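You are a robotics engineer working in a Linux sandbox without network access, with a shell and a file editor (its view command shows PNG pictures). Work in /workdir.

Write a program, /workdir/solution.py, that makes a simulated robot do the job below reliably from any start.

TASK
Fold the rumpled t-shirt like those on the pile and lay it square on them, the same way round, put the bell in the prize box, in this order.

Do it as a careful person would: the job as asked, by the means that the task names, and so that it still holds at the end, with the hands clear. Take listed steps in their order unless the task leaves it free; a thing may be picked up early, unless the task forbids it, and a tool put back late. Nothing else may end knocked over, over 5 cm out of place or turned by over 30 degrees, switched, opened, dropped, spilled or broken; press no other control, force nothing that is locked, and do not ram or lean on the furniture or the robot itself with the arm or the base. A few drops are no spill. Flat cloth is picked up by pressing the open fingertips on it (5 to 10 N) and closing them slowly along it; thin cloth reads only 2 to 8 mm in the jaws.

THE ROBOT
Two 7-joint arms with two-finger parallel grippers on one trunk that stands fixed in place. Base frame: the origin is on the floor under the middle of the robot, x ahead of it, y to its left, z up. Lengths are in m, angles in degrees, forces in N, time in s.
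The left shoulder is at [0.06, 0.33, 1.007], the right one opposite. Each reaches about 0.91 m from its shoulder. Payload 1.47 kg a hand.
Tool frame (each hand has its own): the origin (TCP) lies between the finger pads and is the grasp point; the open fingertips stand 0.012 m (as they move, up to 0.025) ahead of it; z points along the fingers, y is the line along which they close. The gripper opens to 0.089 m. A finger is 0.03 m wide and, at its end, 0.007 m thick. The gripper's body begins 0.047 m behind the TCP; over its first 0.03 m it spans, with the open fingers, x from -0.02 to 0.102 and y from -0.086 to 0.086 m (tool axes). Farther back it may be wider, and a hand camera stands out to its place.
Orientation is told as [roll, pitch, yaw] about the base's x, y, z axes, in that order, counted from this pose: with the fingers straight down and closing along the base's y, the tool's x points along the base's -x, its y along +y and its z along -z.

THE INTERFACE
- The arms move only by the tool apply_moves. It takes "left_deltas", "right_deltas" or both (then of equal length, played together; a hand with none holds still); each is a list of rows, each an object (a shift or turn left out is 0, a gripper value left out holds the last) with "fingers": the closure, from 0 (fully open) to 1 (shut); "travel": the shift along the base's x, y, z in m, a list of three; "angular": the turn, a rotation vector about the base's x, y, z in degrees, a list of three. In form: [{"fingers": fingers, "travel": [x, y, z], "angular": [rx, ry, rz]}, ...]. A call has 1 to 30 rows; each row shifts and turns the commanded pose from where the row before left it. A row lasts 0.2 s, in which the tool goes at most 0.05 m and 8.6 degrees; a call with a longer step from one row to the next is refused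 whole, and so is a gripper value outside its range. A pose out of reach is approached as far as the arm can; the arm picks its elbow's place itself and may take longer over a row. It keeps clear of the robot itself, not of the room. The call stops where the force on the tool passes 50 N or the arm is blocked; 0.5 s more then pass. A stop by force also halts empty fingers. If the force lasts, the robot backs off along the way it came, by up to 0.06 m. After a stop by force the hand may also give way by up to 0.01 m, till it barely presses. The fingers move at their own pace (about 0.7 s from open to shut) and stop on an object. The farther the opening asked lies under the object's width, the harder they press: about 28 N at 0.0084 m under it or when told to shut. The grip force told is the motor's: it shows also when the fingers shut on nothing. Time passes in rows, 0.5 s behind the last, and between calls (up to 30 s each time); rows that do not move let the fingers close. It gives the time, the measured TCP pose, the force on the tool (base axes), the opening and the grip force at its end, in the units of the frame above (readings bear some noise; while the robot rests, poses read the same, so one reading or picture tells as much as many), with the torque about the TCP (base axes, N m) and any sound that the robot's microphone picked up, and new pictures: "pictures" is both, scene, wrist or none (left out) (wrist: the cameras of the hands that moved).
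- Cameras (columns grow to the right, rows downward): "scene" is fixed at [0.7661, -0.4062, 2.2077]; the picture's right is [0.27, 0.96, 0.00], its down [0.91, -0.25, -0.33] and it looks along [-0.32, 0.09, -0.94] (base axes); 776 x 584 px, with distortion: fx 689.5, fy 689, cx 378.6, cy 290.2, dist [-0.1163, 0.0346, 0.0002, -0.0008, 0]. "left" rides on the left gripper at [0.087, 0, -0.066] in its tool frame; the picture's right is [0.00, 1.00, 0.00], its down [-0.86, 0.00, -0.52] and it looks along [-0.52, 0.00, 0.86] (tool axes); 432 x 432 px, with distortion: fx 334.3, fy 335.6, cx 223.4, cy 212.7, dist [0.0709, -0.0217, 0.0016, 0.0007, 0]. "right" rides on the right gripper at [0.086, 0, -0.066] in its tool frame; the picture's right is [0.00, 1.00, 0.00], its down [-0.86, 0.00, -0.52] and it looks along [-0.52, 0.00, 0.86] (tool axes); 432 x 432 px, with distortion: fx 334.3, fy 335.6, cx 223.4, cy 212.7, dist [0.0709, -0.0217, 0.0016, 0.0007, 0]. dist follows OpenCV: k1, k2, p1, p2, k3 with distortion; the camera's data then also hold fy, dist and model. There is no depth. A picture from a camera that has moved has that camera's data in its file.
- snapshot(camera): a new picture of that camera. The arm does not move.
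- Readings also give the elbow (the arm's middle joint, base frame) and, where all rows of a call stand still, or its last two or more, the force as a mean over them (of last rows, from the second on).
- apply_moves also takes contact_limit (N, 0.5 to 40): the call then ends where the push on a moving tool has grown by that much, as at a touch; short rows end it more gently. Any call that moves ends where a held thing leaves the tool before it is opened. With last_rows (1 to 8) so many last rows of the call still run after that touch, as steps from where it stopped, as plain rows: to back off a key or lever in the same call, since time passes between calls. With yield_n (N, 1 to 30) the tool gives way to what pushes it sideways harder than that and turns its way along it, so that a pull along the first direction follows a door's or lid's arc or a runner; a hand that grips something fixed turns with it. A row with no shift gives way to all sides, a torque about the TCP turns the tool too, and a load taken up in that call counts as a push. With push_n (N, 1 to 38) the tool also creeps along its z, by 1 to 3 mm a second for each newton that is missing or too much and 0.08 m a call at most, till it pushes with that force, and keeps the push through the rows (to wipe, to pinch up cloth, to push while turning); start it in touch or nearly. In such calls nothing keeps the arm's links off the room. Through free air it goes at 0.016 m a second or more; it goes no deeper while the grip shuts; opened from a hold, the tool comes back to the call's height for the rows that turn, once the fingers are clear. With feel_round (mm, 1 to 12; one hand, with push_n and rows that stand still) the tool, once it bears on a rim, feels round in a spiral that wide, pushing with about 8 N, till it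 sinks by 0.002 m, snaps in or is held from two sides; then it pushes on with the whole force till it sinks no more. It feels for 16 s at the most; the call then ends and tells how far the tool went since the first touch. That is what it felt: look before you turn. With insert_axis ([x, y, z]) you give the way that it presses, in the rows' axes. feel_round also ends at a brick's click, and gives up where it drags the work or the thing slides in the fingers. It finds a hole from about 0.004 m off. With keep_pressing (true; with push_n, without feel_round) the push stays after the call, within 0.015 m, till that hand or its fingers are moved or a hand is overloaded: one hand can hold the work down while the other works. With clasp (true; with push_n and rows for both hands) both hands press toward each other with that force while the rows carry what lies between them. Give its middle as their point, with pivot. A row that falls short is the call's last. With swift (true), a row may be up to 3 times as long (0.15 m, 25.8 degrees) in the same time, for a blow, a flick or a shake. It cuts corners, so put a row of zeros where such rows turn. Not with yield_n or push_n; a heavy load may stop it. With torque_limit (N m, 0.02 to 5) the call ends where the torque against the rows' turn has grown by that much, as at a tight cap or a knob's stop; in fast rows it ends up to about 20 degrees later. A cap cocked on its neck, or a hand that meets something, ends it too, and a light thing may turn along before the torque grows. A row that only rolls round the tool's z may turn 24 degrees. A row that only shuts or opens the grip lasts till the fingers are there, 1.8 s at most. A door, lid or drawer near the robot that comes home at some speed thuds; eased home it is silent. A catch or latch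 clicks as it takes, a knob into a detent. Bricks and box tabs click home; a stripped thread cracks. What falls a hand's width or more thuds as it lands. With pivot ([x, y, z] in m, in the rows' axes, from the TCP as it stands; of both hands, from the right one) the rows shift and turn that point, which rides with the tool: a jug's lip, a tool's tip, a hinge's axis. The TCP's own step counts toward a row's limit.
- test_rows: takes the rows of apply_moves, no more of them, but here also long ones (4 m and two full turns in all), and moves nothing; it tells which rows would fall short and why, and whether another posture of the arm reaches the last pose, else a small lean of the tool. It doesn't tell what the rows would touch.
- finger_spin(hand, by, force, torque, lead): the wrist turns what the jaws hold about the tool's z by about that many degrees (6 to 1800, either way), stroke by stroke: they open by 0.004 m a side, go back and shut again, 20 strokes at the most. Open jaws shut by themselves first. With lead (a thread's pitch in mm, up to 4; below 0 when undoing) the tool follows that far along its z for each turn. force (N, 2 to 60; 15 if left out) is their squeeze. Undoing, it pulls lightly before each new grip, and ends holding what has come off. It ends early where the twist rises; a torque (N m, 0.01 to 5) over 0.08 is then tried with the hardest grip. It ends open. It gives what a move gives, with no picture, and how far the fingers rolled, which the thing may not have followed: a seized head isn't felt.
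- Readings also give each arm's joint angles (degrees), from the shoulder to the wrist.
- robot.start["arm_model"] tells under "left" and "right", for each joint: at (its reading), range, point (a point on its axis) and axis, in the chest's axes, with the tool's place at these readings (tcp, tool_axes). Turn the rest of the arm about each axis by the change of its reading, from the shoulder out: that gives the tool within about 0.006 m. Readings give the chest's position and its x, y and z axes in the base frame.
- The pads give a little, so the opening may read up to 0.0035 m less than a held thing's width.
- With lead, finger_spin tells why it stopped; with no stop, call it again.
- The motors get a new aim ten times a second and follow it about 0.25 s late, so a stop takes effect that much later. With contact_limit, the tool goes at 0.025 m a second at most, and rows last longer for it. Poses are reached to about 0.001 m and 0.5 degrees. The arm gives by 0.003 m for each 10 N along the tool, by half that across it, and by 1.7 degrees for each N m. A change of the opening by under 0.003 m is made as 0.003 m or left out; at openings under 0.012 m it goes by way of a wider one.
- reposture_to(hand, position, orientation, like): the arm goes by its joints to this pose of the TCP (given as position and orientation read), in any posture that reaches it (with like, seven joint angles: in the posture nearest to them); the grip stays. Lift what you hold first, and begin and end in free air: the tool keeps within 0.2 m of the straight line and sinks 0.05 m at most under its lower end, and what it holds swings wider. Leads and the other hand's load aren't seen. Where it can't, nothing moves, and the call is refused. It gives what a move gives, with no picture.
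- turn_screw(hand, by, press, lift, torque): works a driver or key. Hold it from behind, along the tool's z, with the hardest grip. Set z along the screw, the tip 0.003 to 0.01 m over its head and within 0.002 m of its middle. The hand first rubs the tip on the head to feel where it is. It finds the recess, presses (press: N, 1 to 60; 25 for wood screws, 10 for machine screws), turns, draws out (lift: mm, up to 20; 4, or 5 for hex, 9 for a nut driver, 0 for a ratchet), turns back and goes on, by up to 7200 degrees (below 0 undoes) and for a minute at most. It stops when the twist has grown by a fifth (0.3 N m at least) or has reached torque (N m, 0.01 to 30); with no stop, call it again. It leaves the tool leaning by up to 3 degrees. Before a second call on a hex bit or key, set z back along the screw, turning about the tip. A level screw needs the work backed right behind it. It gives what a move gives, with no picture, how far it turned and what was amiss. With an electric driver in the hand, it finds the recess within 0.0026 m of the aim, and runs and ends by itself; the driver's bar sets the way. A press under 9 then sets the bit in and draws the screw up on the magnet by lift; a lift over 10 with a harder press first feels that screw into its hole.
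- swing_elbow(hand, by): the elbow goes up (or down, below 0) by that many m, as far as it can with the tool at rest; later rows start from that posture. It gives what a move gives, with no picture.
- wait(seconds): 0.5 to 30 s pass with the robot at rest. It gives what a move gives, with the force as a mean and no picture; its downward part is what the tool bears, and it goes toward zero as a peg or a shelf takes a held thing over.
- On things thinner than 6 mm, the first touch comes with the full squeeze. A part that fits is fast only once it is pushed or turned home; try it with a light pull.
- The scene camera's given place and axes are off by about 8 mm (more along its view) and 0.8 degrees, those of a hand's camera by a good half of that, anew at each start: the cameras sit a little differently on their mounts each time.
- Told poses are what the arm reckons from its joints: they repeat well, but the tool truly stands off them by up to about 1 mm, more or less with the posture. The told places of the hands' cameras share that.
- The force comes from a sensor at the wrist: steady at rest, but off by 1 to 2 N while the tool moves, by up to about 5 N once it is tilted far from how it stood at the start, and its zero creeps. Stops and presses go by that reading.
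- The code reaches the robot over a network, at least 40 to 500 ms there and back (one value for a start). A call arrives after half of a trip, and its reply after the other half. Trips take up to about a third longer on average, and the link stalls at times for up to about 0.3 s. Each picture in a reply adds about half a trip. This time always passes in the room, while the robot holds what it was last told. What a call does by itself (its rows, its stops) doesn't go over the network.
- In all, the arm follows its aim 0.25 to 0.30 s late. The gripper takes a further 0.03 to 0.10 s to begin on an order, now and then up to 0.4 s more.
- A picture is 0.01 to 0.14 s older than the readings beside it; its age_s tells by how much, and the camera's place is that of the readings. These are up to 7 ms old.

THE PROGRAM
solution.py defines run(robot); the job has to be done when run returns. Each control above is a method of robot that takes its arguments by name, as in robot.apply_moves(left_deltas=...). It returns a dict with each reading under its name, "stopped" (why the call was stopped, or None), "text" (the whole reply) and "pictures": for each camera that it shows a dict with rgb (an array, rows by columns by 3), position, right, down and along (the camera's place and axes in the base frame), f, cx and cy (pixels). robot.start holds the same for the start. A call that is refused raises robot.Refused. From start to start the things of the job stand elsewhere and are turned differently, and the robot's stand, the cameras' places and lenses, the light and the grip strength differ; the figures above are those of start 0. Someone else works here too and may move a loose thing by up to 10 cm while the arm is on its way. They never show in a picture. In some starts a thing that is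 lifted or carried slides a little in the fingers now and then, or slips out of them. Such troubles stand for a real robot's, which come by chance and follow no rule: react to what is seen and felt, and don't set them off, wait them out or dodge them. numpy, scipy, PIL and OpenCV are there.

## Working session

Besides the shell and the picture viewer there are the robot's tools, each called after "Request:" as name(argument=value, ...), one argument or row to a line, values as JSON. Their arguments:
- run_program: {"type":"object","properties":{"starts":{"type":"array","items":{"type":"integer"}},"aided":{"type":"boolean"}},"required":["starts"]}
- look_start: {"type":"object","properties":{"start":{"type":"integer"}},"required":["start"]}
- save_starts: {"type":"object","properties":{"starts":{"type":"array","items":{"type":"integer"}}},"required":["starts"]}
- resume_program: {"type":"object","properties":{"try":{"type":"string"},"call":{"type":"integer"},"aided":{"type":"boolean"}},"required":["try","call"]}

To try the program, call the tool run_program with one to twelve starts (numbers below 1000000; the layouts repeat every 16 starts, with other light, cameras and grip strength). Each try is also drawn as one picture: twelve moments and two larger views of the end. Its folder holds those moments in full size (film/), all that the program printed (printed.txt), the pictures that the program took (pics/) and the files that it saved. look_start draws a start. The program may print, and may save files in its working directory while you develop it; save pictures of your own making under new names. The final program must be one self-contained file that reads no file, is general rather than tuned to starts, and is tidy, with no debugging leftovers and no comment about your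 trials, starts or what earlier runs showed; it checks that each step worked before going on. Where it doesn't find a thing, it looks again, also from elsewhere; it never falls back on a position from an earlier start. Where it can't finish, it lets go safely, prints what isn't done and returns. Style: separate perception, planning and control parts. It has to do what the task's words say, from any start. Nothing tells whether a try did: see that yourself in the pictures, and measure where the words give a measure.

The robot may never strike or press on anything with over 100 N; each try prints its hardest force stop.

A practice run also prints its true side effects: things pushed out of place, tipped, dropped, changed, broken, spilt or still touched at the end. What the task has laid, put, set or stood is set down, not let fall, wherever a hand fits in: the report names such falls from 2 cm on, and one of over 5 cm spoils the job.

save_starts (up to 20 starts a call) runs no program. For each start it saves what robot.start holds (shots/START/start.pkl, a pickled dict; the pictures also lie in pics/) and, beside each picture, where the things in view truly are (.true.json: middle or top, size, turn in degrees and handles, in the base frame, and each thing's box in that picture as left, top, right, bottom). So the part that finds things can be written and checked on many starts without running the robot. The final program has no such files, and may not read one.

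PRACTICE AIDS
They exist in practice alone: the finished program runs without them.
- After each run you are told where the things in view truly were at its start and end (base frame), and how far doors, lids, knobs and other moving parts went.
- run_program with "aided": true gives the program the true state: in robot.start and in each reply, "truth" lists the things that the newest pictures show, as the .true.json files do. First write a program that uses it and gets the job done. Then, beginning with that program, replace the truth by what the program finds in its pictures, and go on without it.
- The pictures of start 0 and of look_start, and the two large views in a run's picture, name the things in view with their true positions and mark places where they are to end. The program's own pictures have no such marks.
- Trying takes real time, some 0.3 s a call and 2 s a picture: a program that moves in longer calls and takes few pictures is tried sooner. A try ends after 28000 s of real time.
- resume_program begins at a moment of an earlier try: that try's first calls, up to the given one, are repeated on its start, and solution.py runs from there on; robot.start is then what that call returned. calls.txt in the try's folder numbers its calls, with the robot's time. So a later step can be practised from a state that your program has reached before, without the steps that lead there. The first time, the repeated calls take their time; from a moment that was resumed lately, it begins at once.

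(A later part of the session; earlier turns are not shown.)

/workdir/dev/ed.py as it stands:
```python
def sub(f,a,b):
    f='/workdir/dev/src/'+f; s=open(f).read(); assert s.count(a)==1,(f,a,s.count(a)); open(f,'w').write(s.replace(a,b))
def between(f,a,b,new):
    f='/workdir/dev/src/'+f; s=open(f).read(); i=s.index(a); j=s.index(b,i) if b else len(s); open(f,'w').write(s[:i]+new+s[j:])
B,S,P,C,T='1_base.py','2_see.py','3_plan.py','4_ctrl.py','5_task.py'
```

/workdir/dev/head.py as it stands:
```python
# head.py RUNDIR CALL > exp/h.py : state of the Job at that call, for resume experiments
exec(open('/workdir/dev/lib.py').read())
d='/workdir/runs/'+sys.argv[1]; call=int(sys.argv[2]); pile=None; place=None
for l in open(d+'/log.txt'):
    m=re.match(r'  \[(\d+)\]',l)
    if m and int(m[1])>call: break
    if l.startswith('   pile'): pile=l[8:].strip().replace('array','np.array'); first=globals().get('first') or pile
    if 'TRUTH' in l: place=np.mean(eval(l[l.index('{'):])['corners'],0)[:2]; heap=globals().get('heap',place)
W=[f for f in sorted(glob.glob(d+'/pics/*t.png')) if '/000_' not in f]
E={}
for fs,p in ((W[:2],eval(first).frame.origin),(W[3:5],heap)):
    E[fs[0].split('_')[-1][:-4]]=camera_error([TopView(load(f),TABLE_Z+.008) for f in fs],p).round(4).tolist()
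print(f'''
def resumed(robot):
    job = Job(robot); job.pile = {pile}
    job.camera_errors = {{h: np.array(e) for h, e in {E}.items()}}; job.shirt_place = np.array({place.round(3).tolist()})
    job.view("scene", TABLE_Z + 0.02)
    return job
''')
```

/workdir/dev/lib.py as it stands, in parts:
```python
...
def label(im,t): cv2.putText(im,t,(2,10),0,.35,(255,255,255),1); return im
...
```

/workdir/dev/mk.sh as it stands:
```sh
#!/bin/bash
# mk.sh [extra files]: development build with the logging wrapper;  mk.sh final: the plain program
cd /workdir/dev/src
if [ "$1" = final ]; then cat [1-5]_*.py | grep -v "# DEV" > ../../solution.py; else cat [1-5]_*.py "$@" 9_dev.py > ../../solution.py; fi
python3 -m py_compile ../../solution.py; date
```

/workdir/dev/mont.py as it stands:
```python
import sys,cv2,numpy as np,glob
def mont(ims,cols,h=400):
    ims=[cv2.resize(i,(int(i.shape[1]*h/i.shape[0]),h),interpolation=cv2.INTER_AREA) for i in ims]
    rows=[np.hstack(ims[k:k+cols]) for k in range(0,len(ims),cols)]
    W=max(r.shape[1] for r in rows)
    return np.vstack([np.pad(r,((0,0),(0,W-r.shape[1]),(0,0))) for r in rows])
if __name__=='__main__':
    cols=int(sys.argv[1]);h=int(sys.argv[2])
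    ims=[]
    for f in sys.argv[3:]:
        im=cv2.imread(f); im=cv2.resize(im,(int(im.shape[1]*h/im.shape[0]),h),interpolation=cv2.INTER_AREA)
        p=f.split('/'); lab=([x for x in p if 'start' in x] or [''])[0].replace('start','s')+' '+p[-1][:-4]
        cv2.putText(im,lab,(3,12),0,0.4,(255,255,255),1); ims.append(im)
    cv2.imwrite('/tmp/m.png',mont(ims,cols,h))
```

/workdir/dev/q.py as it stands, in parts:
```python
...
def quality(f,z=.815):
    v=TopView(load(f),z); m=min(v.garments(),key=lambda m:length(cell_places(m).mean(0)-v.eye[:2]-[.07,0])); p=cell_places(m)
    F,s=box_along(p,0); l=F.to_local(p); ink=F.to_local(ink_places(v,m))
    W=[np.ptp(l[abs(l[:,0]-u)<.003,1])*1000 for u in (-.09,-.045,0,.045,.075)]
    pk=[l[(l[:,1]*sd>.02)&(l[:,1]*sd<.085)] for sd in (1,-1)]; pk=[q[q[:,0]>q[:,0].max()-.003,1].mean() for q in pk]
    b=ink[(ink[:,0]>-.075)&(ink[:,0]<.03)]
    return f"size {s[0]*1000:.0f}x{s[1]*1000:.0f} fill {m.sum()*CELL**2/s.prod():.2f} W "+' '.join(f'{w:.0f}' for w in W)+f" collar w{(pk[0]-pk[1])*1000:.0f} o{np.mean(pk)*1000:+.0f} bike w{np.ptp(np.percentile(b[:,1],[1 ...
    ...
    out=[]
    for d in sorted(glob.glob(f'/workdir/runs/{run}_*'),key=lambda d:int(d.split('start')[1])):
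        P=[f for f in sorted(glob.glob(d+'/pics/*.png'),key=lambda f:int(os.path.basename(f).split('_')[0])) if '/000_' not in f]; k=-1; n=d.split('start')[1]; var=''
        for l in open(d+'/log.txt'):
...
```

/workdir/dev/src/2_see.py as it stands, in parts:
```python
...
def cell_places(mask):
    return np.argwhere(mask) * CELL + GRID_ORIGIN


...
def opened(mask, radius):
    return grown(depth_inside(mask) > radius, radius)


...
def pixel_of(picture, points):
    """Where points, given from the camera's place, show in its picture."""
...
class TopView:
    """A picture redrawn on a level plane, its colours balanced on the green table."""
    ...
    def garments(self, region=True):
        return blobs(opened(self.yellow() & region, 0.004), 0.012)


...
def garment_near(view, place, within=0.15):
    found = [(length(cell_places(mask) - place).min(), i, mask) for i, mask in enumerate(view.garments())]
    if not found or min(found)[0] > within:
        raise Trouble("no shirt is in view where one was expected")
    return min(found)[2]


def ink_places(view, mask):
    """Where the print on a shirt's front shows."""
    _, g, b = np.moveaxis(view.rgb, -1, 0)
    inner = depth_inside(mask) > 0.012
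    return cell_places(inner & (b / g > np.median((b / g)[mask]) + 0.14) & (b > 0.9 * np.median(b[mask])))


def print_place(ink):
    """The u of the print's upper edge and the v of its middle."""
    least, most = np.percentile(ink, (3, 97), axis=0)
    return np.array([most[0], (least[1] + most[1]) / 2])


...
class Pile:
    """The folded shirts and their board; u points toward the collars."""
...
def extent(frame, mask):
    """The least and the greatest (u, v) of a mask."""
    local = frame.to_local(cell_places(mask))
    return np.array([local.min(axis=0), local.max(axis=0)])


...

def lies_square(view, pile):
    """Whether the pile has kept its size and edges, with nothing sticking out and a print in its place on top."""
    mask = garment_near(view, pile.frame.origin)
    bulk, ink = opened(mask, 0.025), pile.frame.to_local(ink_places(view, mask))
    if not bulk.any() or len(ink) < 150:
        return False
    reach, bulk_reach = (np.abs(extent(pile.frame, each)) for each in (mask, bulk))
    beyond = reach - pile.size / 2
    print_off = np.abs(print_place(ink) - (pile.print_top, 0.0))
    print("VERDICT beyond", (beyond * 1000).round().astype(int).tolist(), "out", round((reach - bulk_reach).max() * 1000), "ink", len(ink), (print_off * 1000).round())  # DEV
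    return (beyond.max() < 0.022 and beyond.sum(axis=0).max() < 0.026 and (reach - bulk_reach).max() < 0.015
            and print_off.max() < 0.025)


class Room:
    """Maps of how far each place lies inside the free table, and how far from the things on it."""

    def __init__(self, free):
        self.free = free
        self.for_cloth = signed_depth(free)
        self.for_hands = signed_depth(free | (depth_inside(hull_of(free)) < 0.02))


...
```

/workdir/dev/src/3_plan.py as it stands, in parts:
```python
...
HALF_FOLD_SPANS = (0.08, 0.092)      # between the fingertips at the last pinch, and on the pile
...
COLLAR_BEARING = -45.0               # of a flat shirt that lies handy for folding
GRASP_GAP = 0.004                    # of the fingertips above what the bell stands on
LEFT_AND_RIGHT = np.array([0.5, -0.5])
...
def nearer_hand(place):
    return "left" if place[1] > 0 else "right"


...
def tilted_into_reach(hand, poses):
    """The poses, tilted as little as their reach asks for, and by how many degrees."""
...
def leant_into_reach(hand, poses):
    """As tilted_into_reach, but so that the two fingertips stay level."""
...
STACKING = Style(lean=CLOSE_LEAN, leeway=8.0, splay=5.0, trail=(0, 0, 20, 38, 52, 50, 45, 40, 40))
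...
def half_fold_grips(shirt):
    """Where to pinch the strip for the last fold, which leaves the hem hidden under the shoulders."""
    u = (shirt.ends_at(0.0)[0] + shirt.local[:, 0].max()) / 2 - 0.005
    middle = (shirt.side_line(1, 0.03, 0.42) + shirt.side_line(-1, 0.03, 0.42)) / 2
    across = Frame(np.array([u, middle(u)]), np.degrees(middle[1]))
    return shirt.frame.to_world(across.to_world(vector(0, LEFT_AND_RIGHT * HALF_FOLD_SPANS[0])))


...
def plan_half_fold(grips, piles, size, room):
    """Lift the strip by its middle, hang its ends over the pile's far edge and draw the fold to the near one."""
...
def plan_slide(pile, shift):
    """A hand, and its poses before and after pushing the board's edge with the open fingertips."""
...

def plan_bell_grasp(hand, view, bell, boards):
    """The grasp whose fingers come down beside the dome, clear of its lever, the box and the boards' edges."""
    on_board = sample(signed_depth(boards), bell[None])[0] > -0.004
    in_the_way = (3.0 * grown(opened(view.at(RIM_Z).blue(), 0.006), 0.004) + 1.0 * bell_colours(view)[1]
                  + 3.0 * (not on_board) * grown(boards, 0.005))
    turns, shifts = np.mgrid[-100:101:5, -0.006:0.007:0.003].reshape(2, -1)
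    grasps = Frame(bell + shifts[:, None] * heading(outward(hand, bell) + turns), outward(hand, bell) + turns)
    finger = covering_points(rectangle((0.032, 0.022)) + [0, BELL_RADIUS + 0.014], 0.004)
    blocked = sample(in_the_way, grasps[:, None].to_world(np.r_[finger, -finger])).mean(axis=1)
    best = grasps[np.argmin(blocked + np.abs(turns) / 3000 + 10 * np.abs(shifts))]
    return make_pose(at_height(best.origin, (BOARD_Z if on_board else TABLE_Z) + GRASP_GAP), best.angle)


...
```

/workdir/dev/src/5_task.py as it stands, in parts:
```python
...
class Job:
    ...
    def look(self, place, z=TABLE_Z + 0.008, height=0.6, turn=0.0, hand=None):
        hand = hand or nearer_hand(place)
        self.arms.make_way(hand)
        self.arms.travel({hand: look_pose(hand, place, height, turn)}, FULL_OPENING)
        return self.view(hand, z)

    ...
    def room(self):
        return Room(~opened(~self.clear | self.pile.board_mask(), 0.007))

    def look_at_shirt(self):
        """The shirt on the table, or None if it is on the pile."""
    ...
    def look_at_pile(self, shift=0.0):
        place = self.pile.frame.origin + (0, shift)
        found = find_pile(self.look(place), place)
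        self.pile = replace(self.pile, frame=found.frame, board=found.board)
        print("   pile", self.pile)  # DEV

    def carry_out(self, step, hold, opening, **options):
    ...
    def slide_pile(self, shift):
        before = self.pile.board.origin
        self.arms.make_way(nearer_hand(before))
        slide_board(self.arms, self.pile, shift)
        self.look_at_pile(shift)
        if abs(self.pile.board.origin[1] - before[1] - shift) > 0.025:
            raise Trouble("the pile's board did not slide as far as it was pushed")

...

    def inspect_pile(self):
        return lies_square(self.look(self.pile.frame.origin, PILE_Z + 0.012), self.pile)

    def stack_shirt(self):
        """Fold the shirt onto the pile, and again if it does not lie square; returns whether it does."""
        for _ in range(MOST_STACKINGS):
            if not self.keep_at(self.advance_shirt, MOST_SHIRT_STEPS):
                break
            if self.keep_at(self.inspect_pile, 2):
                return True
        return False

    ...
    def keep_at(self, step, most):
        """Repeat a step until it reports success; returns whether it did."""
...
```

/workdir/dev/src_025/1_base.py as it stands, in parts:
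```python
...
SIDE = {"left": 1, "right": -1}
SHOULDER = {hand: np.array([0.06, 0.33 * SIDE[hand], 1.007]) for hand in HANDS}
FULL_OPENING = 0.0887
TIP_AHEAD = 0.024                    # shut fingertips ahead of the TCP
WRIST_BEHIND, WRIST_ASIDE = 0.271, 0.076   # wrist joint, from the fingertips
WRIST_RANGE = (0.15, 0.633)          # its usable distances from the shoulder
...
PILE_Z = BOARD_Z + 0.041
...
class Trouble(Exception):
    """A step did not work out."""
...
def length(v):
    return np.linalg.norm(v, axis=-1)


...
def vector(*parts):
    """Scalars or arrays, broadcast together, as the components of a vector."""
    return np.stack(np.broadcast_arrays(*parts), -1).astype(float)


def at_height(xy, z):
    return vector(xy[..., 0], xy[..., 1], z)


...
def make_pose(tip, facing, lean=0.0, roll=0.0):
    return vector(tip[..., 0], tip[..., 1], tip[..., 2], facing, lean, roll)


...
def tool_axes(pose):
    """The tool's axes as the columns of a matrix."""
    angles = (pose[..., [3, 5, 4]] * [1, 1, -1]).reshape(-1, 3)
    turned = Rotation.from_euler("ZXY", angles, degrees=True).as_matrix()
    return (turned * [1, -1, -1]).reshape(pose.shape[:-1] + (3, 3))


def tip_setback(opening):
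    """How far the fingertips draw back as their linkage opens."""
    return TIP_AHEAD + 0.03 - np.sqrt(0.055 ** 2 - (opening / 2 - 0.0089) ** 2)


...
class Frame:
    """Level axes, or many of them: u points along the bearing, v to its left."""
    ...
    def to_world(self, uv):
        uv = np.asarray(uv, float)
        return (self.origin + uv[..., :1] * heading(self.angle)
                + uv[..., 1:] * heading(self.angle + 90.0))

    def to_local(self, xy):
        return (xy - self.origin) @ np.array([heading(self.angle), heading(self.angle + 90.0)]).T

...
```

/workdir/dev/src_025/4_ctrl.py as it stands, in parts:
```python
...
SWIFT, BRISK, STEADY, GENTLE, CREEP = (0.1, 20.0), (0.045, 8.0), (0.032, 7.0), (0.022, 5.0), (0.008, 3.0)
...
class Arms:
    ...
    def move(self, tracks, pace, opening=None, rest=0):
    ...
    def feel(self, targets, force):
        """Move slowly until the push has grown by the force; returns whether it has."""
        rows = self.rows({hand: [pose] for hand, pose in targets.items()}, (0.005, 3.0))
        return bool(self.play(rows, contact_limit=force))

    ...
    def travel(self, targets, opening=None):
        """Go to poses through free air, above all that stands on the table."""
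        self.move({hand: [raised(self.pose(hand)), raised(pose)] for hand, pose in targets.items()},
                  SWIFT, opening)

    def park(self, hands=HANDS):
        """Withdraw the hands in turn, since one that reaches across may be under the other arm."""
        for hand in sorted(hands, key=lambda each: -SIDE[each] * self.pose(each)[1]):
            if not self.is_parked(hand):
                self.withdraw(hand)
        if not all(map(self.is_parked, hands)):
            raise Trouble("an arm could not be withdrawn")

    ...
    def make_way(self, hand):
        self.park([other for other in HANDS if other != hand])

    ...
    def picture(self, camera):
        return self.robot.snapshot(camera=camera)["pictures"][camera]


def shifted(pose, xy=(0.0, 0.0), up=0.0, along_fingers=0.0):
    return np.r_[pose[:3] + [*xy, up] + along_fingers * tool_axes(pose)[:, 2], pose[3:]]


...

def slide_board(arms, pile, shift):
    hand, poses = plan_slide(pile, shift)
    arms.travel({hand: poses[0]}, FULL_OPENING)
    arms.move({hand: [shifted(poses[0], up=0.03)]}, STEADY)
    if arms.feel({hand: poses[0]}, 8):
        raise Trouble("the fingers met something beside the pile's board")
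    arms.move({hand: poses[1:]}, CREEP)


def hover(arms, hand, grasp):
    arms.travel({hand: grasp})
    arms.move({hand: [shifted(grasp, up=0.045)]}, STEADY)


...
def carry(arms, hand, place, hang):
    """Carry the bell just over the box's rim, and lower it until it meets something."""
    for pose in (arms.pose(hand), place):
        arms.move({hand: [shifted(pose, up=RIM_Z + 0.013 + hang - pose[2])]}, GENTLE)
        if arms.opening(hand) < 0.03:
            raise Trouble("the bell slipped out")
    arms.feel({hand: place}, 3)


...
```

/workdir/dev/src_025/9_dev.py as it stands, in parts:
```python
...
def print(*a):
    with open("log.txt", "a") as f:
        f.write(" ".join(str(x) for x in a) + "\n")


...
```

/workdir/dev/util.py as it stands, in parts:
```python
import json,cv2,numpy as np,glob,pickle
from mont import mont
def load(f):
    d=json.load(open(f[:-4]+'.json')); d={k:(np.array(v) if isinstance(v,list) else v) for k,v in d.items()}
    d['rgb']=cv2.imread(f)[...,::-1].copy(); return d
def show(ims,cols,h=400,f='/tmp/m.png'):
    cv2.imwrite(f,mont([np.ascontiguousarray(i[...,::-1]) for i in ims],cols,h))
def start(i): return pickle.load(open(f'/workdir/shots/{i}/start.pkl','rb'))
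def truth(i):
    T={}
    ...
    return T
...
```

View /workdir/runs/026_start85/film.png

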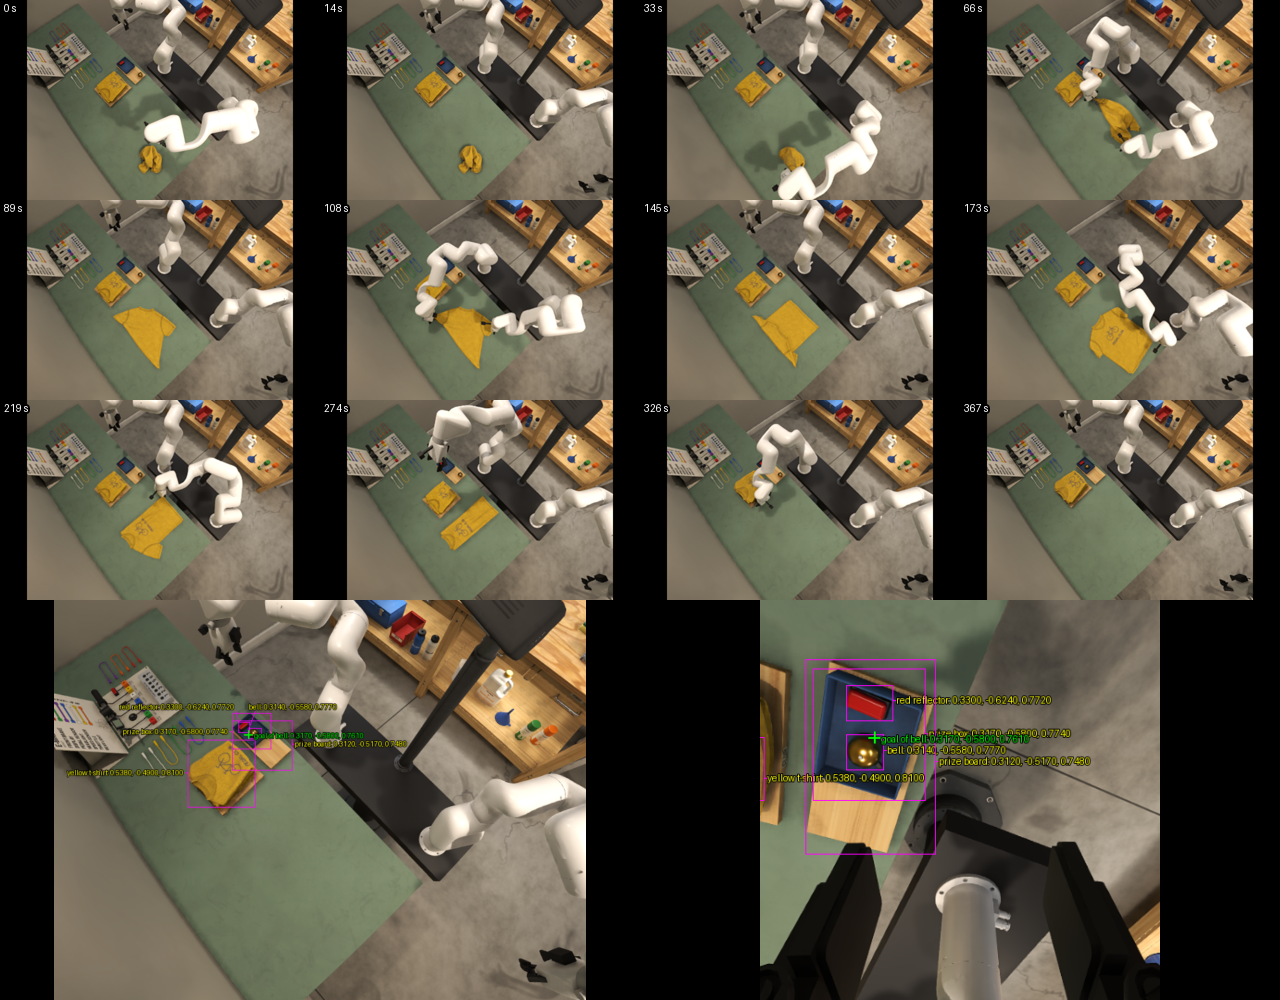

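```bash
cd /workdir/dev; python3 - <<'E'
exec(open('ed.py').read())
sub(C,"RIM_Z + 0.013 + hang","RIM_Z + 0.009 + hang")
E
grep -B22 -A1 "^VERDICT" ../runs/026_start85/log.txt | cut -c1-210; sed -i "s/^W=\[f for/if place is None: place=heap=spot_shirt(TopView(load(pics(d,'scene')[1]),.76,False),eval(first))\nW=[f for/" head.py
```

```text
  [107] fold_onto_pile>slide_pile>slide_board>move t=272 rt=10 | r [0.558,-0.507,0.735] [-86,-10,0] w=88.5 F=[-0.5,0.1,0.3] q=[-46,35,25,109,-8,44,67] 
  [108] look_at_pile>look>travel>move t=274 rt=2 | r [0.451,-0.347,1.217] [-2,31,0] w=88.5 F=[-0.1,0.1,-0.2] q=[-30,-39,15,116,17,72,-14] 
  [109] snapshot right
   pile Pile(frame=Frame(origin=array([ 0.54112353, -0.35660588]), angle=4.39870548248291), size=array([0.23947741, 0.21669141]), board=Frame(origin=array([ 0.54487646, -0.35339404]), angle=4.39870548248291), b
  [110] look_at_shirt>look>travel>move t=276 rt=2 | r [0.409,-0.094,1.26] [34,31,0] w=88.5 F=[0.1,-0.2,0.0] q=[-14,-35,27,102,26,79,-19] 
  [111] snapshot right
   strip [[-1.0, -2.0, -2.0, -1.0, -0.0, -1.0, -2.0], [-0.0, -1.0, -2.0, -5.0, -4.0, -3.0, -2.0]] 0.0 0.498
  [112] park>withdraw>travel>move t=279 rt=3 | r [0.228,-0.693,1.077] [-65,0,0] w=88.5 F=[-0.5,-0.4,0.3] q=[-58,-15,-6,110,-1,84,1] 
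   hold stack 0.37 {'left': [[0.5, 0.0, 0.74, -89.92, 22.0, 0.0], [0.58, -0.31, 0.98, -85.6, 27.0, 45.0], [0.43, -0.32, 0.82, -85.6, 27.0, 40.0]], 'right': [[0.5, -0.08, 0.74, -89.92, -22.0, 0.0], [0.58, -0.4, 
  [113] lift_and_lay>pinch>travel>move t=283 rt=4 | l [0.503,0.023,0.911] [-90,22,0] w=49.8 F=[1.1,-0.9,0.1] q=[0,8,28,118,22,46,-76] | r [0.506,-0.095,0.909] [-90,-22,0] w=50.5 F=[-0.2,0.0,-0.2] q=[-13,4,33,12
  [114] carry_out>lift_and_lay>pinch>move t=285 rt=10 | l [0.504,0.009,0.756] [-90,22,0] w=49.8 F=[0.9,-0.6,-0.1] q=[3,29,29,122,15,23,-76] | r [0.503,-0.078,0.756] [-90,-22,0] w=50.5 F=[-0.4,0.2,-0.1] q=[-11,2
  [115] fold_onto_pile>carry_out>lift_and_lay>pinch t=288 rt=28 | l [0.506,0.003,0.75] [-90,22,1] w=7.2 F=[-0.1,-0.4,8.1] q=[3,30,29,122,15,21,-76] | r [0.505,-0.073,0.75] [-90,-22,0] w=6.5 F=[-0.4,0.5,6.3] q=[
  [116] fold_onto_pile>carry_out>lift_and_lay>move t=291 rt=45 | l [0.502,0.006,1.02] [-90,27,0] w=6.1 F=[0.8,-1.0,0.1] q=[-7,3,34,108,26,60,-74] | r [0.503,-0.077,1.023] [-90,-27,0] w=6.1 F=[-0.4,0.2,-0.8] q=[
  [117] fold_onto_pile>carry_out>lift_and_lay>move t=295 rt=72 | l [0.692,-0.299,1.058] [-86,30,56] w=4.6 F=[0.9,-1.9,-0.2] q=[44,56,6,44,-44,24,-27] | r [0.699,-0.39,1.058] [-86,-27,52] w=4.9 F=[-1.1,1.7,-0.5]
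  [118] fold_onto_pile>carry_out>lift_and_lay>move t=300 rt=81 | l [0.43,-0.319,0.818] [-86,27,40] w=4.6 F=[1.4,-2.0,0.7] q=[73,44,-15,90,-68,14,33] | r [0.437,-0.412,0.818] [-85,-27,40] w=4.9 F=[-0.6,1.6,0.2] 
  [119] fold_onto_pile>carry_out>lift_and_lay>set_opening t=301 rt=15 | l [0.43,-0.319,0.818] [-86,27,40] w=28.5 F=[0.8,-1.0,0.3] q=[73,44,-15,90,-68,14,33] | r [0.437,-0.411,0.818] [-85,-27,40] w=28.1 F=[-1.0,
  [120] fold_onto_pile>carry_out>lift_and_lay>move t=302 rt=9 | l [0.39,-0.322,0.836] [-85,27,40] w=28.5 F=[0.7,-1.0,0.2] q=[77,39,-14,94,-68,17,35] | r [0.397,-0.414,0.835] [-86,-27,40] w=28.1 F=[-0.6,0.3,-0.3
  [121] park>withdraw>travel>move t=304 rt=2 | r [0.23,-0.692,1.076] [-65,0,0] w=28.1 F=[-0.5,0.4,0.0] q=[-57,-15,-7,110,-2,84,1] 
  [122] park>withdraw>travel>move t=308 rt=4 | l [0.227,0.693,1.077] [65,0,0] w=28.5 F=[0.2,-0.9,0.3] q=[-3,-26,-49,110,-19,88,17] 
  [123] carry_out>lift_and_lay>park>withdraw>reposture t=310 rt=3 | l [0.23,0.693,1.077] [65,0,0] w=28.5 F=[1.0,-0.8,0.1] q=[-60,-15,-4,110,-1,84,1] 
  [124] inspect_pile>look>travel>move t=313 rt=3 | r [0.45,-0.353,1.218] [-3,31,0] w=88.9 F=[-0.3,0.3,0.2] q=[-28,-39,14,116,15,72,-13] 
  [125] snapshot right
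VERDICT beyond [[6, 19], [10, 6]] out 4 ink 1348 [2. 0.]
  [126] slide_pile>slide_board>travel>move t=317 rt=3 | r [0.533,-0.204,0.911] [94,-10,0] w=88.9 F=[-0.2,-0.1,0.5] q=[-3,8,24,113,-14,63,-67] 
```

```bash
cd /workdir/dev; python3 head.py 026_start85 112 > exp/h85.py; cat > exp/sq.py <<'E'

def overhang(job):
    view = job.look(job.pile.frame.origin, PILE_Z + 0.012); lies_square(view, job.pile)
    return np.abs(extent(job.pile.frame, garment_near(view, job.pile.frame.origin)))[:, 1]

def nudge(job, side, reach, way):
    F = job.pile.frame; hand = "right"; facing = F.angle + 90 * side
    tips = np.array([[*F.to_world((0.055, side * v)), z] for v, z in [(reach + 0.03, way[0][1])] + [(v + 0.013, z) for v, z in way] + [(reach + .03, way[-1][1])]])
    poses, _ = leant_into_reach(hand, make_pose(tips, facing, -10.0))
    poses[:, :3] += tip_setback(0.06) * tool_axes(poses)[:, :, 2]
    job.arms.travel({hand: poses[0]}, 0.06); job.arms.move({hand: poses[:1]}, STEADY); job.arms.move({hand: poses[1:]}, CREEP)

def stack(job):
    job.look_at_pile(); shirt = job.look_at_shirt()
    piles = Frame(job.pile.frame.origin[None], np.array([job.pile.frame.angle]))
    hold = plan_half_fold(half_fold_grips(shirt)[:, None], piles, job.pile.size, job.room())[0]
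    job.carry_out("stack", hold, 0.05, pace=GENTLE)
E
cat > exp/x.py <<'E'

def run(robot):
    job = resumed(robot); stack(job); print("STEP stack ] 0")
    for way in ([(.112, .79), (.11, .803), (.098, .803)], [(.11, .81), (.088, .803)]):
        r = overhang(job)
        for side, reach in zip((-1, 1), r): nudge(job, side, reach, way)
    overhang(job); job.arms.park(); job.arms.picture("scene")
E
./mk.sh ../exp/h85.py ../exp/sq.py ../exp/x.py; cat > vv.py <<'E'
# vv.py RUN..: all VERDICT pictures with metrics
__name__='x'
exec(open('/workdir/dev/q.py').read())
ims=[]
for run in sys.argv[1:]:
  for d in sorted(glob.glob(f'/workdir/runs/{run}_*')):
    P=[f for f in sorted(glob.glob(d+'/pics/*.png'),key=lambda f:int(os.path.basename(f).split('_')[0])) if '/000_' not in f]; L=open(d+'/log.txt').read(); P=P[-L.count('] snapshot'):]; k=-1; t={}
    for l in L.split('\n'):
        if '] snapshot' in l: k+=1
        if 'TRUTH' in l: t=eval(l[l.index('{'):])
        if l.startswith('VERDICT'):
            print(run,d.split('start')[1],quality(P[k]),t.get('top_z'),l[8:]); v=TopView(load(P[k]),.815); c=min((cell_places(m).mean(0) for m in v.garments()),key=lambda c:length(c-v.eye[:2]-[.07,0]))
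            uv=np.stack(np.meshgrid(np.arange(.15,-.15,-.001),np.arange(.15,-.15,-.001),indexing='ij'),-1)
            ims.append(label(cv2.remap(v.picture['rgb'],pixel_of(v.picture,at_height(c+uv,v.z)-v.eye),None,cv2.INTER_CUBIC),run+' '+d.split('start')[1]))
        elif l and not l.startswith((' ','STEP','END')): print(l[:200])
show(ims,6,300)
E
```

```text
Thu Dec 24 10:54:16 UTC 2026
```

Request:
resume_program(
  try="026_start85",
  call=112,
  aided=true,
)

```text
start 85: the program ran to its end; ended at 372 s after 42 calls; force stops 0; side effects: club board was pushed out of place; picture: runs/027_start85/film.png
truly, at the start (base frame, m): yellow t-shirt middle [0.674, 0.185, 0.775], its own corners (two of the hem, then the upper outer ends) [[0.615, 0.156, 0.741], [0.663, 0.207, 0.741], [0.781, 0.183, 0.741], [0.701, 0.149, 0.741]], the middle of its top edge [0.691, 0.164, 0.816], 17% lying open; bell middle [0.275, -0.418, 0.773], turned -135.0 degrees; club box top [0.317, -0.58, 0.761], turned -86.0 degrees; red reflector middle [0.33, -0.624, 0.772], turned 0.0 degrees; prize box middle [0.317, -0.58, 0.774], turned -86.0 degrees; prize board middle [0.312, -0.517, 0.748], turned -86.0 degrees
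truly, at the end (base frame, m): yellow t-shirt middle [0.536, -0.355, 0.811], its own corners (two of the hem, then the upper outer ends) [[0.655, -0.281, 0.813], [0.659, -0.404, 0.811], [0.582, -0.331, 0.804], [0.588, -0.389, 0.815]], the middle of its top edge [0.657, -0.351, 0.806], 27% lying open; bell middle [0.275, -0.418, 0.773], turned -135.0 degrees; club box top [0.317, -0.58, 0.761], turned -86.0 degrees; red reflector middle [0.33, -0.624, 0.772], turned 0.0 degrees; prize box middle [0.317, -0.58, 0.774], turned -86.0 degrees; prize board middle [0.312, -0.517, 0.748], turned -86.0 degrees
```

```bash
cd /workdir/dev; python3 vv.py 027
```

```text
027 85 size 257x223 fill 0.88 W 193 203 211 219 219 collar w105 o-2 bike w124 o+0 0.842 beyond [[6, 3], [13, 6]] out 4 ink 1443 [5. 2.]
027 85 size 256x220 fill 0.89 W 193 203 209 217 215 collar w104 o-3 bike w124 o+2 0.842 beyond [[8, 2], [11, 3]] out 6 ink 1431 [2. 1.]
027 85 size 256x212 fill 0.91 W 195 203 207 211 209 collar w104 o-5 bike w124 o+1 0.84 beyond [[7, -2], [11, 0]] out 6 ink 1414 [3. 1.]
```

View /tmp/m.png

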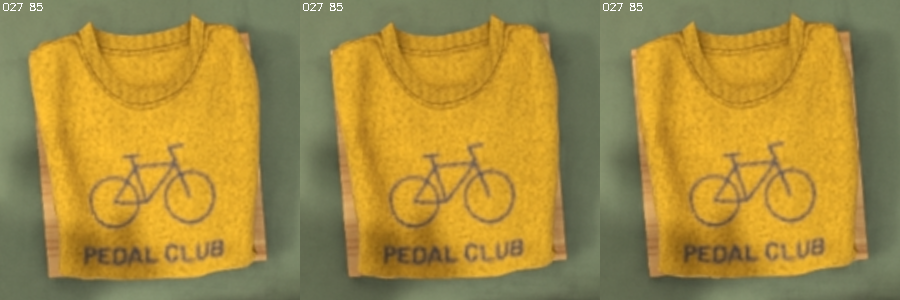

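```bash
cd /workdir/dev; cat > exp/x.py <<'E'

def run(robot):
    global HALF_FOLD_SPANS
    STACKING.splay = -2.0; HALF_FOLD_SPANS = (.095, .105)
    job = resumed(robot); stack(job); print("STEP stack ] 0")
    for way in ([(.114, .785), (.11, .807), (.088, .803)], [(.11, .812), (.088, .802)]):
        r = overhang(job)
        for side, reach in zip((-1, 1), r): nudge(job, side, reach, way)
    overhang(job); job.arms.park(); job.arms.picture("scene")
E
./mk.sh ../exp/h85.py ../exp/sq.py ../exp/x.py; grep "nudge>move" ../runs/027_start85/log.txt | cut -c1-150
```

```text
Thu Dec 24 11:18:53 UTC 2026
  [25] nudge>move t=333 rt=1 | r [0.607,-0.493,0.785] [-86,-10,0] w=60.0 F=[0.0,0.4,0.3] q=[-48,38,33,98,-13,54,74] 
  [26] nudge>move t=336 rt=11 | r [0.607,-0.492,0.8] [-85,-10,0] w=60.0 F=[-0.2,-0.2,-0.1] q=[-48,37,34,97,-13,56,74] 
  [28] nudge>move t=342 rt=2 | r [0.586,-0.208,0.787] [95,-10,0] w=60.0 F=[-0.3,-0.1,0.1] q=[-34,46,62,106,-56,66,-43] 
  [29] nudge>move t=345 rt=13 | r [0.585,-0.208,0.8] [94,-10,0] w=60.0 F=[-0.3,-0.2,0.3] q=[-34,44,62,105,-53,67,-44] 
  [33] nudge>move t=353 rt=2 | r [0.607,-0.492,0.806] [-86,-10,0] w=60.0 F=[-0.4,0.2,-0.4] q=[-163,-42,132,95,43,67,40] 
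  [34] nudge>move t=356 rt=12 | r [0.607,-0.491,0.8] [-86,-10,0] w=60.0 F=[-0.3,0.1,-0.1] q=[-162,-43,132,95,43,66,40] 
  [36] nudge>move t=360 rt=1 | r [0.586,-0.211,0.806] [94,-10,0] w=60.0 F=[-0.2,0.2,0.0] q=[-137,-28,150,108,4,49,-81] 
  [37] nudge>move t=363 rt=15 | r [0.586,-0.211,0.8] [95,-10,0] w=60.0 F=[-0.2,0.0,0.0] q=[-137,-28,150,109,5,48,-82] 
```

Request:
resume_program(
  try="026_start85",
  call=112,
  aided=true,
)

```text
start 85: the program ran to its end; ended at 380 s after 42 calls; force stops 0; side effects: club board was pushed out of place; picture: runs/028_start85/film.png
truly, at the start (base frame, m): yellow t-shirt middle [0.674, 0.185, 0.775], its own corners (two of the hem, then the upper outer ends) [[0.615, 0.156, 0.741], [0.663, 0.207, 0.741], [0.781, 0.183, 0.741], [0.701, 0.149, 0.741]], the middle of its top edge [0.691, 0.164, 0.816], 17% lying open; bell middle [0.275, -0.418, 0.773], turned -135.0 degrees; club box top [0.317, -0.58, 0.761], turned -86.0 degrees; red reflector middle [0.33, -0.624, 0.772], turned 0.0 degrees; prize box middle [0.317, -0.58, 0.774], turned -86.0 degrees; prize board middle [0.312, -0.517, 0.748], turned -86.0 degrees
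truly, at the end (base frame, m): yellow t-shirt middle [0.533, -0.359, 0.81], its own corners (two of the hem, then the upper outer ends) [[0.645, -0.283, 0.811], [0.656, -0.424, 0.813], [0.584, -0.348, 0.803], [0.584, -0.393, 0.81]], the middle of its top edge [0.649, -0.351, 0.807], 28% lying open; bell middle [0.275, -0.418, 0.773], turned -135.0 degrees; club box top [0.317, -0.58, 0.761], turned -86.0 degrees; red reflector middle [0.33, -0.624, 0.772], turned 0.0 degrees; prize box middle [0.317, -0.58, 0.774], turned -86.0 degrees; prize board middle [0.312, -0.517, 0.748], turned -86.0 degrees
```

```bash
cd /workdir/dev; python3 vv.py 028
```

```text
028 85 size 250x236 fill 0.87 W 191 207 217 229 231 collar w112 o+1 bike w121 o+2 0.832 beyond [[7, 12], [5, 9]] out 5 ink 1419 [1. 3.]
028 85 size 249x227 fill 0.88 W 191 205 213 221 223 collar w108 o+2 bike w120 o+4 0.838 beyond [[7, 10], [5, 3]] out 5 ink 1406 [1. 4.]
028 85 size 248x224 fill 0.89 W 193 205 211 217 221 collar w107 o-2 bike w119 o+1 0.835 beyond [[8, 4], [5, 5]] out 5 ink 1377 [1. 3.]
```

View /tmp/m.png

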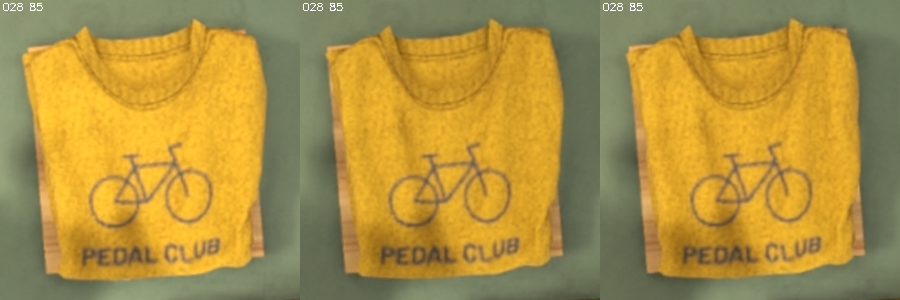

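```bash
cd /workdir/dev; cat > exp/x.py <<'E'

def nudge(job, side, reach, way):
    F = job.pile.frame; hand = "right"; facing = F.angle - 90
    tips = np.array([[*F.to_world((0.07, side * v)), z] for v, z in [(reach + 0.03, way[0][1])] + [(v + 0.014, z) for v, z in way] + [(reach + .02, way[-1][1] + .004)]])
    poses, _ = leant_into_reach(hand, make_pose(tips, facing, 0.0))
    poses[:, :3] += tip_setback(0.05) * tool_axes(poses)[:, :, 2]
    job.arms.travel({hand: poses[0]}, 0.05); job.arms.move({hand: poses[:1]}, STEADY); job.arms.move({hand: poses[1:-1]}, CREEP); job.arms.picture("right"); job.arms.move({hand: poses[-1:]}, CREEP)

def run(robot):
    global HALF_FOLD_SPANS
    STACKING.splay = -2.0; HALF_FOLD_SPANS = (.095, .105)
    job = resumed(robot); stack(job); print("STEP stack ] 0")
    for way in ([(.114, .788), (.114, .805), (.095, .802), (.078, .802)], [(.114, .804), (.095, .802), (.065, .802)]):
        r = overhang(job)
        for side, reach in zip((-1, 1), r): nudge(job, side, reach, way)
    overhang(job); job.arms.park(); job.arms.picture("scene")
E
./mk.sh ../exp/h85.py ../exp/sq.py ../exp/x.py
```

```text
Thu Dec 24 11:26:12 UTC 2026
```

Request:
resume_program(
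  try="026_start85",
  call=112,
  aided=true,
)

```text
start 85: the program ran to its end; ended at 378 s after 50 calls; force stops 0; side effects: club board was pushed out of place; picture: runs/029_start85/film.png
truly, at the start (base frame, m): yellow t-shirt middle [0.674, 0.185, 0.775], its own corners (two of the hem, then the upper outer ends) [[0.615, 0.156, 0.741], [0.663, 0.207, 0.741], [0.781, 0.183, 0.741], [0.701, 0.149, 0.741]], the middle of its top edge [0.691, 0.164, 0.816], 17% lying open; bell middle [0.275, -0.418, 0.773], turned -135.0 degrees; club box top [0.317, -0.58, 0.761], turned -86.0 degrees; red reflector middle [0.33, -0.624, 0.772], turned 0.0 degrees; prize box middle [0.317, -0.58, 0.774], turned -86.0 degrees; prize board middle [0.312, -0.517, 0.748], turned -86.0 degrees
truly, at the end (base frame, m): yellow t-shirt middle [0.535, -0.361, 0.814], its own corners (two of the hem, then the upper outer ends) [[0.651, -0.321, 0.816], [0.655, -0.394, 0.825], [0.579, -0.342, 0.814], [0.589, -0.385, 0.81]], the middle of its top edge [0.647, -0.345, 0.812], 24% lying open; bell middle [0.275, -0.418, 0.773], turned -135.0 degrees; club box top [0.317, -0.58, 0.761], turned -86.0 degrees; red reflector middle [0.33, -0.624, 0.772], turned 0.0 degrees; prize box middle [0.317, -0.58, 0.774], turned -86.0 degrees; prize board middle [0.312, -0.517, 0.748], turned -86.0 degrees
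```

```bash
cd /workdir/dev; python3 vv.py 029; grep "nudge>move" ../runs/029_start85/log.txt | cut -c1-110; cp /tmp/m.png /tmp/a.png; python3 mont.py 5 300 /tmp/a.png $(ls ../runs/029_start85/pics/*right.png | tail -6 | head -2)
```

```text
029 85 size 250x235 fill 0.87 W 192 203 219 229 233 collar w113 o+5 bike w122 o+2 0.836 beyond [[7, 12], [7, 8]] out 6 ink 1384 [0. 1.]
029 85 size 252x207 fill 0.91 W 195 197 203 203 205 collar w95 o-0 bike w118 o+3 0.839 beyond [[7, 0], [9, -7]] out 4 ink 1273 [1. 1.]
029 85 size 256x203 fill 0.90 W 195 195 201 201 199 collar w71 o-8 bike w114 o+5 0.845 beyond [[7, -4], [13, -7]] out 4 ink 1214 [1. 1.]
  [25] nudge>move t=335 rt=2 | r [0.622,-0.501,0.785] [-85,0,0] w=50.2 F=[-0.5,0.2,0.1] q=[-39,36,26,98,-19,50
  [26] nudge>move t=339 rt=18 | r [0.62,-0.443,0.801] [-85,0,0] w=50.2 F=[-0.5,-0.7,1.1] q=[-35,31,27,102,-18,
  [28] nudge>move t=341 rt=9 | r [0.623,-0.489,0.803] [-86,0,0] w=50.2 F=[-0.2,0.1,-0.1] q=[-38,34,27,98,-18,5
  [30] nudge>move t=345 rt=1 | r [0.601,-0.204,0.787] [-85,0,0] w=50.2 F=[-0.5,0.1,-0.1] q=[-16,32,33,106,-23,
  [31] nudge>move t=349 rt=16 | r [0.603,-0.255,0.801] [-85,0,0] w=50.2 F=[-0.2,0.1,0.0] q=[-21,29,32,108,-20,
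  [33] nudge>move t=351 rt=7 | r [0.601,-0.214,0.804] [-86,0,0] w=50.2 F=[-0.4,-0.2,-0.1] q=[-17,29,32,107,-20
  [37] nudge>move t=359 rt=2 | r [0.623,-0.488,0.805] [-85,0,0] w=50.2 F=[-0.3,-0.2,0.0] q=[-32,32,19,99,-12,5
  [38] nudge>move t=361 rt=12 | r [0.618,-0.429,0.8] [-85,0,0] w=50.2 F=[-0.2,-0.4,0.3] q=[-27,29,19,104,-12,4
  [40] nudge>move t=363 rt=12 | r [0.622,-0.478,0.804] [-86,0,0] w=50.2 F=[-0.2,0.1,0.1] q=[-29,31,17,99,-12,5
  [42] nudge>move t=366 rt=1 | r [0.601,-0.217,0.803] [-85,-1,0] w=50.2 F=[-0.3,0.1,0.0] q=[-11,28,25,107,-14,
  [43] nudge>move t=369 rt=9 | r [0.606,-0.271,0.801] [-85,0,0] w=50.2 F=[0.0,0.3,0.0] q=[-16,27,25,108,-15,48
  [45] nudge>move t=371 rt=9 | r [0.602,-0.229,0.805] [-85,0,0] w=50.2 F=[-0.3,-0.1,0.3] q=[-12,27,25,108,-15,
```

View /tmp/m.png

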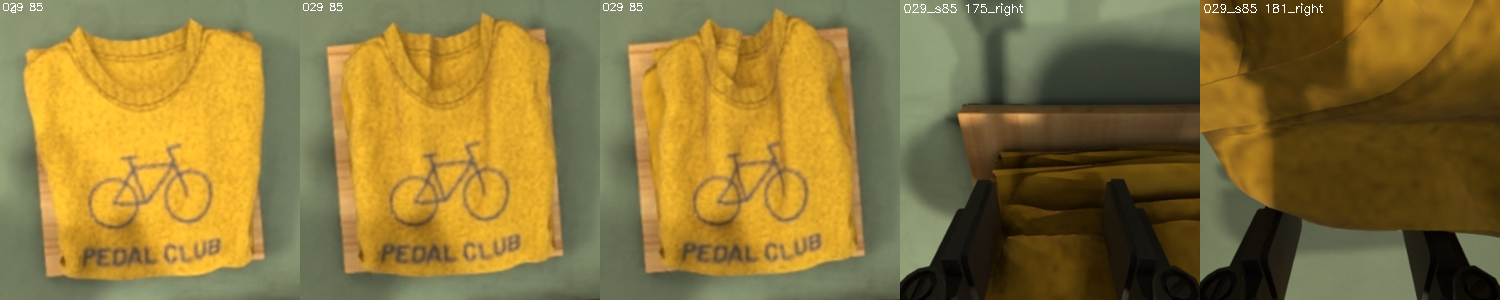

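```bash
cd /workdir/dev; python3 - <<'E'
exec(open('ed.py').read())
between(S,"def lies_square","class Room",'''def overhang(view, pile):
    """How far cloth reaches past the pile's edges, as [[near, right], [far, left]]."""
    return np.abs(extent(pile.frame, garment_near(view, pile.frame.origin))) - pile.size / 2


def lies_square(view, pile):
    """Whether the pile has kept its size and edges, with nothing sticking out and a print in its place on top."""
    mask = garment_near(view, pile.frame.origin)
    bulk, ink = opened(mask, 0.025), pile.frame.to_local(ink_places(view, mask))
    if not bulk.any() or len(ink) < 150:
        return False
    beyond = overhang(view, pile)
    sticking_out = np.abs(extent(pile.frame, mask) - extent(pile.frame, bulk)).max()
    print_off = np.abs(print_place(ink) - (pile.print_top, 0.0)).max()
    print("VERDICT beyond", (beyond * 1000).round().astype(int).tolist(), "out", round(sticking_out * 1000), "ink", len(ink), round(print_off * 1000))  # DEV
    return beyond.max() < 0.02 and beyond.sum(axis=0).max() < 0.025 and sticking_out < 0.015 and print_off < 0.025


''')
sub(P,"def plan_bell_grasp",'''def plan_nudge(pile, side, beyond):
    """A hand, and its poses that stroke an overhanging shoulder up the pile's side and onto its top."""
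    edge = pile.size[1] / 2 + FINGER_WIDTH / 2
    v, up = np.array([(beyond + 0.016, -0.01), (0.008, -0.01), (0.008, 0.007), (-0.014, 0.005), (0.015, 0.009)]).T
    tips = at_height(pile.frame.to_world(vector(0.07, side * (edge + v))), PILE_Z + up)
    hand = nearer_hand(tips[0])
    poses, tilt = tilted_into_reach(hand, make_pose(tips, pile.frame.angle + 90 * SIDE[hand]))
    poses[:, 2] += NUDGE_OPENING / 2 * np.sin(np.radians(tilt)) - tip_setback(NUDGE_OPENING)
    return hand, poses


def plan_bell_grasp''')
sub(P,"GRASP_GAP = 0.004 ","NUDGE_OPENING = 0.05                 # of the fingers that square the shirt up\nGRASP_GAP = 0.004 ")
sub(B,"FULL_OPENING = 0.0887\n","FULL_OPENING = 0.0887\nFINGER_WIDTH = 0.03\n")
between(C,"def slide_board","def hover",'''def push(arms, hand, poses, opening):
    """Come down at the first pose, and push slowly through the others with the open fingertips."""
    arms.make_way(hand)
    arms.travel({hand: poses[0]}, opening)
    arms.move({hand: [shifted(poses[0], up=0.03)]}, STEADY)
    if arms.feel({hand: poses[0]}, 8):
        raise Trouble("the fingers came down on something beside the pile")
    arms.move({hand: poses[1:]}, CREEP)


''')
sub(T,'''        self.arms.make_way(nearer_hand(before))
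        slide_board(self.arms, self.pile, shift)
''','''        push(self.arms, *plan_slide(self.pile, shift), FULL_OPENING)
''')
between(T,"    def inspect_pile","    def stack_shirt",'''    def square_up(self):
        """Nudge in the sides where they overhang a little; returns whether the shirt then lies square."""
        view = self.look(self.pile.frame.origin, FOLDED_Z)
        lies_square(view, self.pile)  # DEV
        for side, beyond in zip((-1, 1), overhang(view, self.pile)[:, 1]):
            if 0.008 < beyond < 0.04:
                push(self.arms, *plan_nudge(self.pile, side, beyond), NUDGE_OPENING)
                view = self.look(self.pile.frame.origin, FOLDED_Z)
        return lies_square(view, self.pile)

''')
sub(T,"self.keep_at(self.inspect_pile, 2)","self.keep_at(self.square_up, 2)")
sub(B,"RIM_Z =","FOLDED_Z = PILE_Z + 0.012            # of the outline of a shirt laid on the pile\nRIM_Z =")
E
./mk.sh; python3 fake.py 2>&1 | tail -22 | cut -c1-200; python3 - <<'E'
exec(open('/workdir/dev/lib.py').read())
for x,y in ((.55,-.36),(.55,-.11),(.656,-.2),(.7,-.1)):
    F=Frame(np.array([x,y]),4.); P=Pile(F,np.array([.238,.213]),F,np.array([.25,.24]),0)
    for s in (-1,1): h,p=plan_nudge(P,s,.015); print(h,p[[0,3]].round(3).tolist())
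E
```

```text
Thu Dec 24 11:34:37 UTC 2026
   hold second side 0.0 {'left': [[0.49, 0.28, 0.74, -91.85, 0.0, 0.0], [0.64, 0.29, 0.9, -91.85, 0.0, 0.0], [0.51, 0.3, 0.75, -91.85, 0.0, 0.0]], 'right': [[0.48, -0.16, 0.74, 88.15, 0.0, 0.0], [0.63
   strip [[2.0, 1.0, 1.0, 2.0, 2.0, 3.0, 7.0], [-1.0, 0.0, -1.0, -1.0, 0.0, 3.0, 5.0]] -0.003 0.506
STEP stack match 0.907 (1, -1) True True [ 0.578 -0.169] 90 [0.515 0.501 0.208]
   pile Pile(frame=Frame(origin=array([ 0.556, -0.406]), angle=2.815556764602661), size=array([0.236, 0.211]), board=Frame(origin=array([ 0.563, -0.403]), angle=2.815556764602661), board_size=array([0
   pile Pile(frame=Frame(origin=array([ 0.556, -0.403]), angle=2.9108378887176514), size=array([0.236, 0.211]), board=Frame(origin=array([ 0.563, -0.404]), angle=2.9108378887176514), board_size=array(
Trying again: the pile's board did not slide as far as it was pushed.
   strip [[-1.0, -2.0, -1.0, 0.0, 2.0, 4.0, 8.0], [3.0, 1.0, 1.0, 1.0, 1.0, 3.0, 6.0]] -0.003 0.504
STEP stack match 0.907 (1, -1) True True [ 0.575 -0.168] 89 [0.512 0.499 0.208]
   pile Pile(frame=Frame(origin=array([ 0.556, -0.406]), angle=2.815556764602661), size=array([0.236, 0.211]), board=Frame(origin=array([ 0.563, -0.403]), angle=2.815556764602661), board_size=array([0
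   pile Pile(frame=Frame(origin=array([ 0.556, -0.403]), angle=2.9108378887176514), size=array([0.236, 0.211]), board=Frame(origin=array([ 0.563, -0.404]), angle=2.9108378887176514), board_size=array(
Trying again: the pile's board did not slide as far as it was pushed.
   strip [[-1.0, -2.0, -1.0, 0.0, 2.0, 4.0, 8.0], [3.0, 1.0, 1.0, 1.0, 1.0, 3.0, 6.0]] -0.003 0.504
STEP stack match 0.907 (1, -1) True True [ 0.575 -0.168] 89 [0.512 0.499 0.208]
   pile Pile(frame=Frame(origin=array([ 0.556, -0.406]), angle=2.815556764602661), size=array([0.236, 0.211]), board=Frame(origin=array([ 0.563, -0.403]), angle=2.815556764602661), board_size=array([0
   pile Pile(frame=Frame(origin=array([ 0.556, -0.403]), angle=2.9108378887176514), size=array([0.236, 0.211]), board=Frame(origin=array([ 0.563, -0.404]), angle=2.9108378887176514), board_size=array(
Trying again: the pile's board did not slide as far as it was pushed.
Not done: the t-shirt does not lie folded on the pile.
   bell [0.25, -0.299, 0.744, -6.298, 0.0, 0.0]
   bell [0.245, -0.3, 0.744, -1.074, 0.0, 0.0]
Trying again: the bell is not between the fingers.
Not done: the bell is not in the prize box.
sim time 318.20000000000005
right [[0.63, -0.507, 0.787, -86.0, 0.0, 0.0], [0.627, -0.462, 0.802, -86.0, -0.0, -0.0]]
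right [[0.609, -0.203, 0.787, -86.0, 0.0, -0.0], [0.612, -0.248, 0.802, -86.0, -0.0, 0.0]]
right [[0.63, -0.257, 0.787, -86.0, 0.0, 0.0], [0.627, -0.212, 0.802, -86.0, -0.0, 0.0]]
left [[0.609, 0.047, 0.787, 94.0, 0.0, 0.0], [0.612, 0.002, 0.802, 94.0, 0.0, 0.0]]
right [[0.736, -0.347, 0.787, -86.0, -0.0, -0.0], [0.733, -0.302, 0.802, -86.0, -0.0, -0.0]]
right [[0.715, -0.043, 0.787, -86.0, -0.589, 1.648], [0.718, -0.088, 0.802, -86.0, -0.0, 0.0]]
right [[0.78, -0.247, 0.788, -86.0, -0.17, 3.82], [0.777, -0.202, 0.804, -86.0, -0.509, 4.775]]
left [[0.759, 0.057, 0.791, 94.0, -3.949, -8.386], [0.762, 0.012, 0.808, 94.0, -6.588, -12.359]]
```

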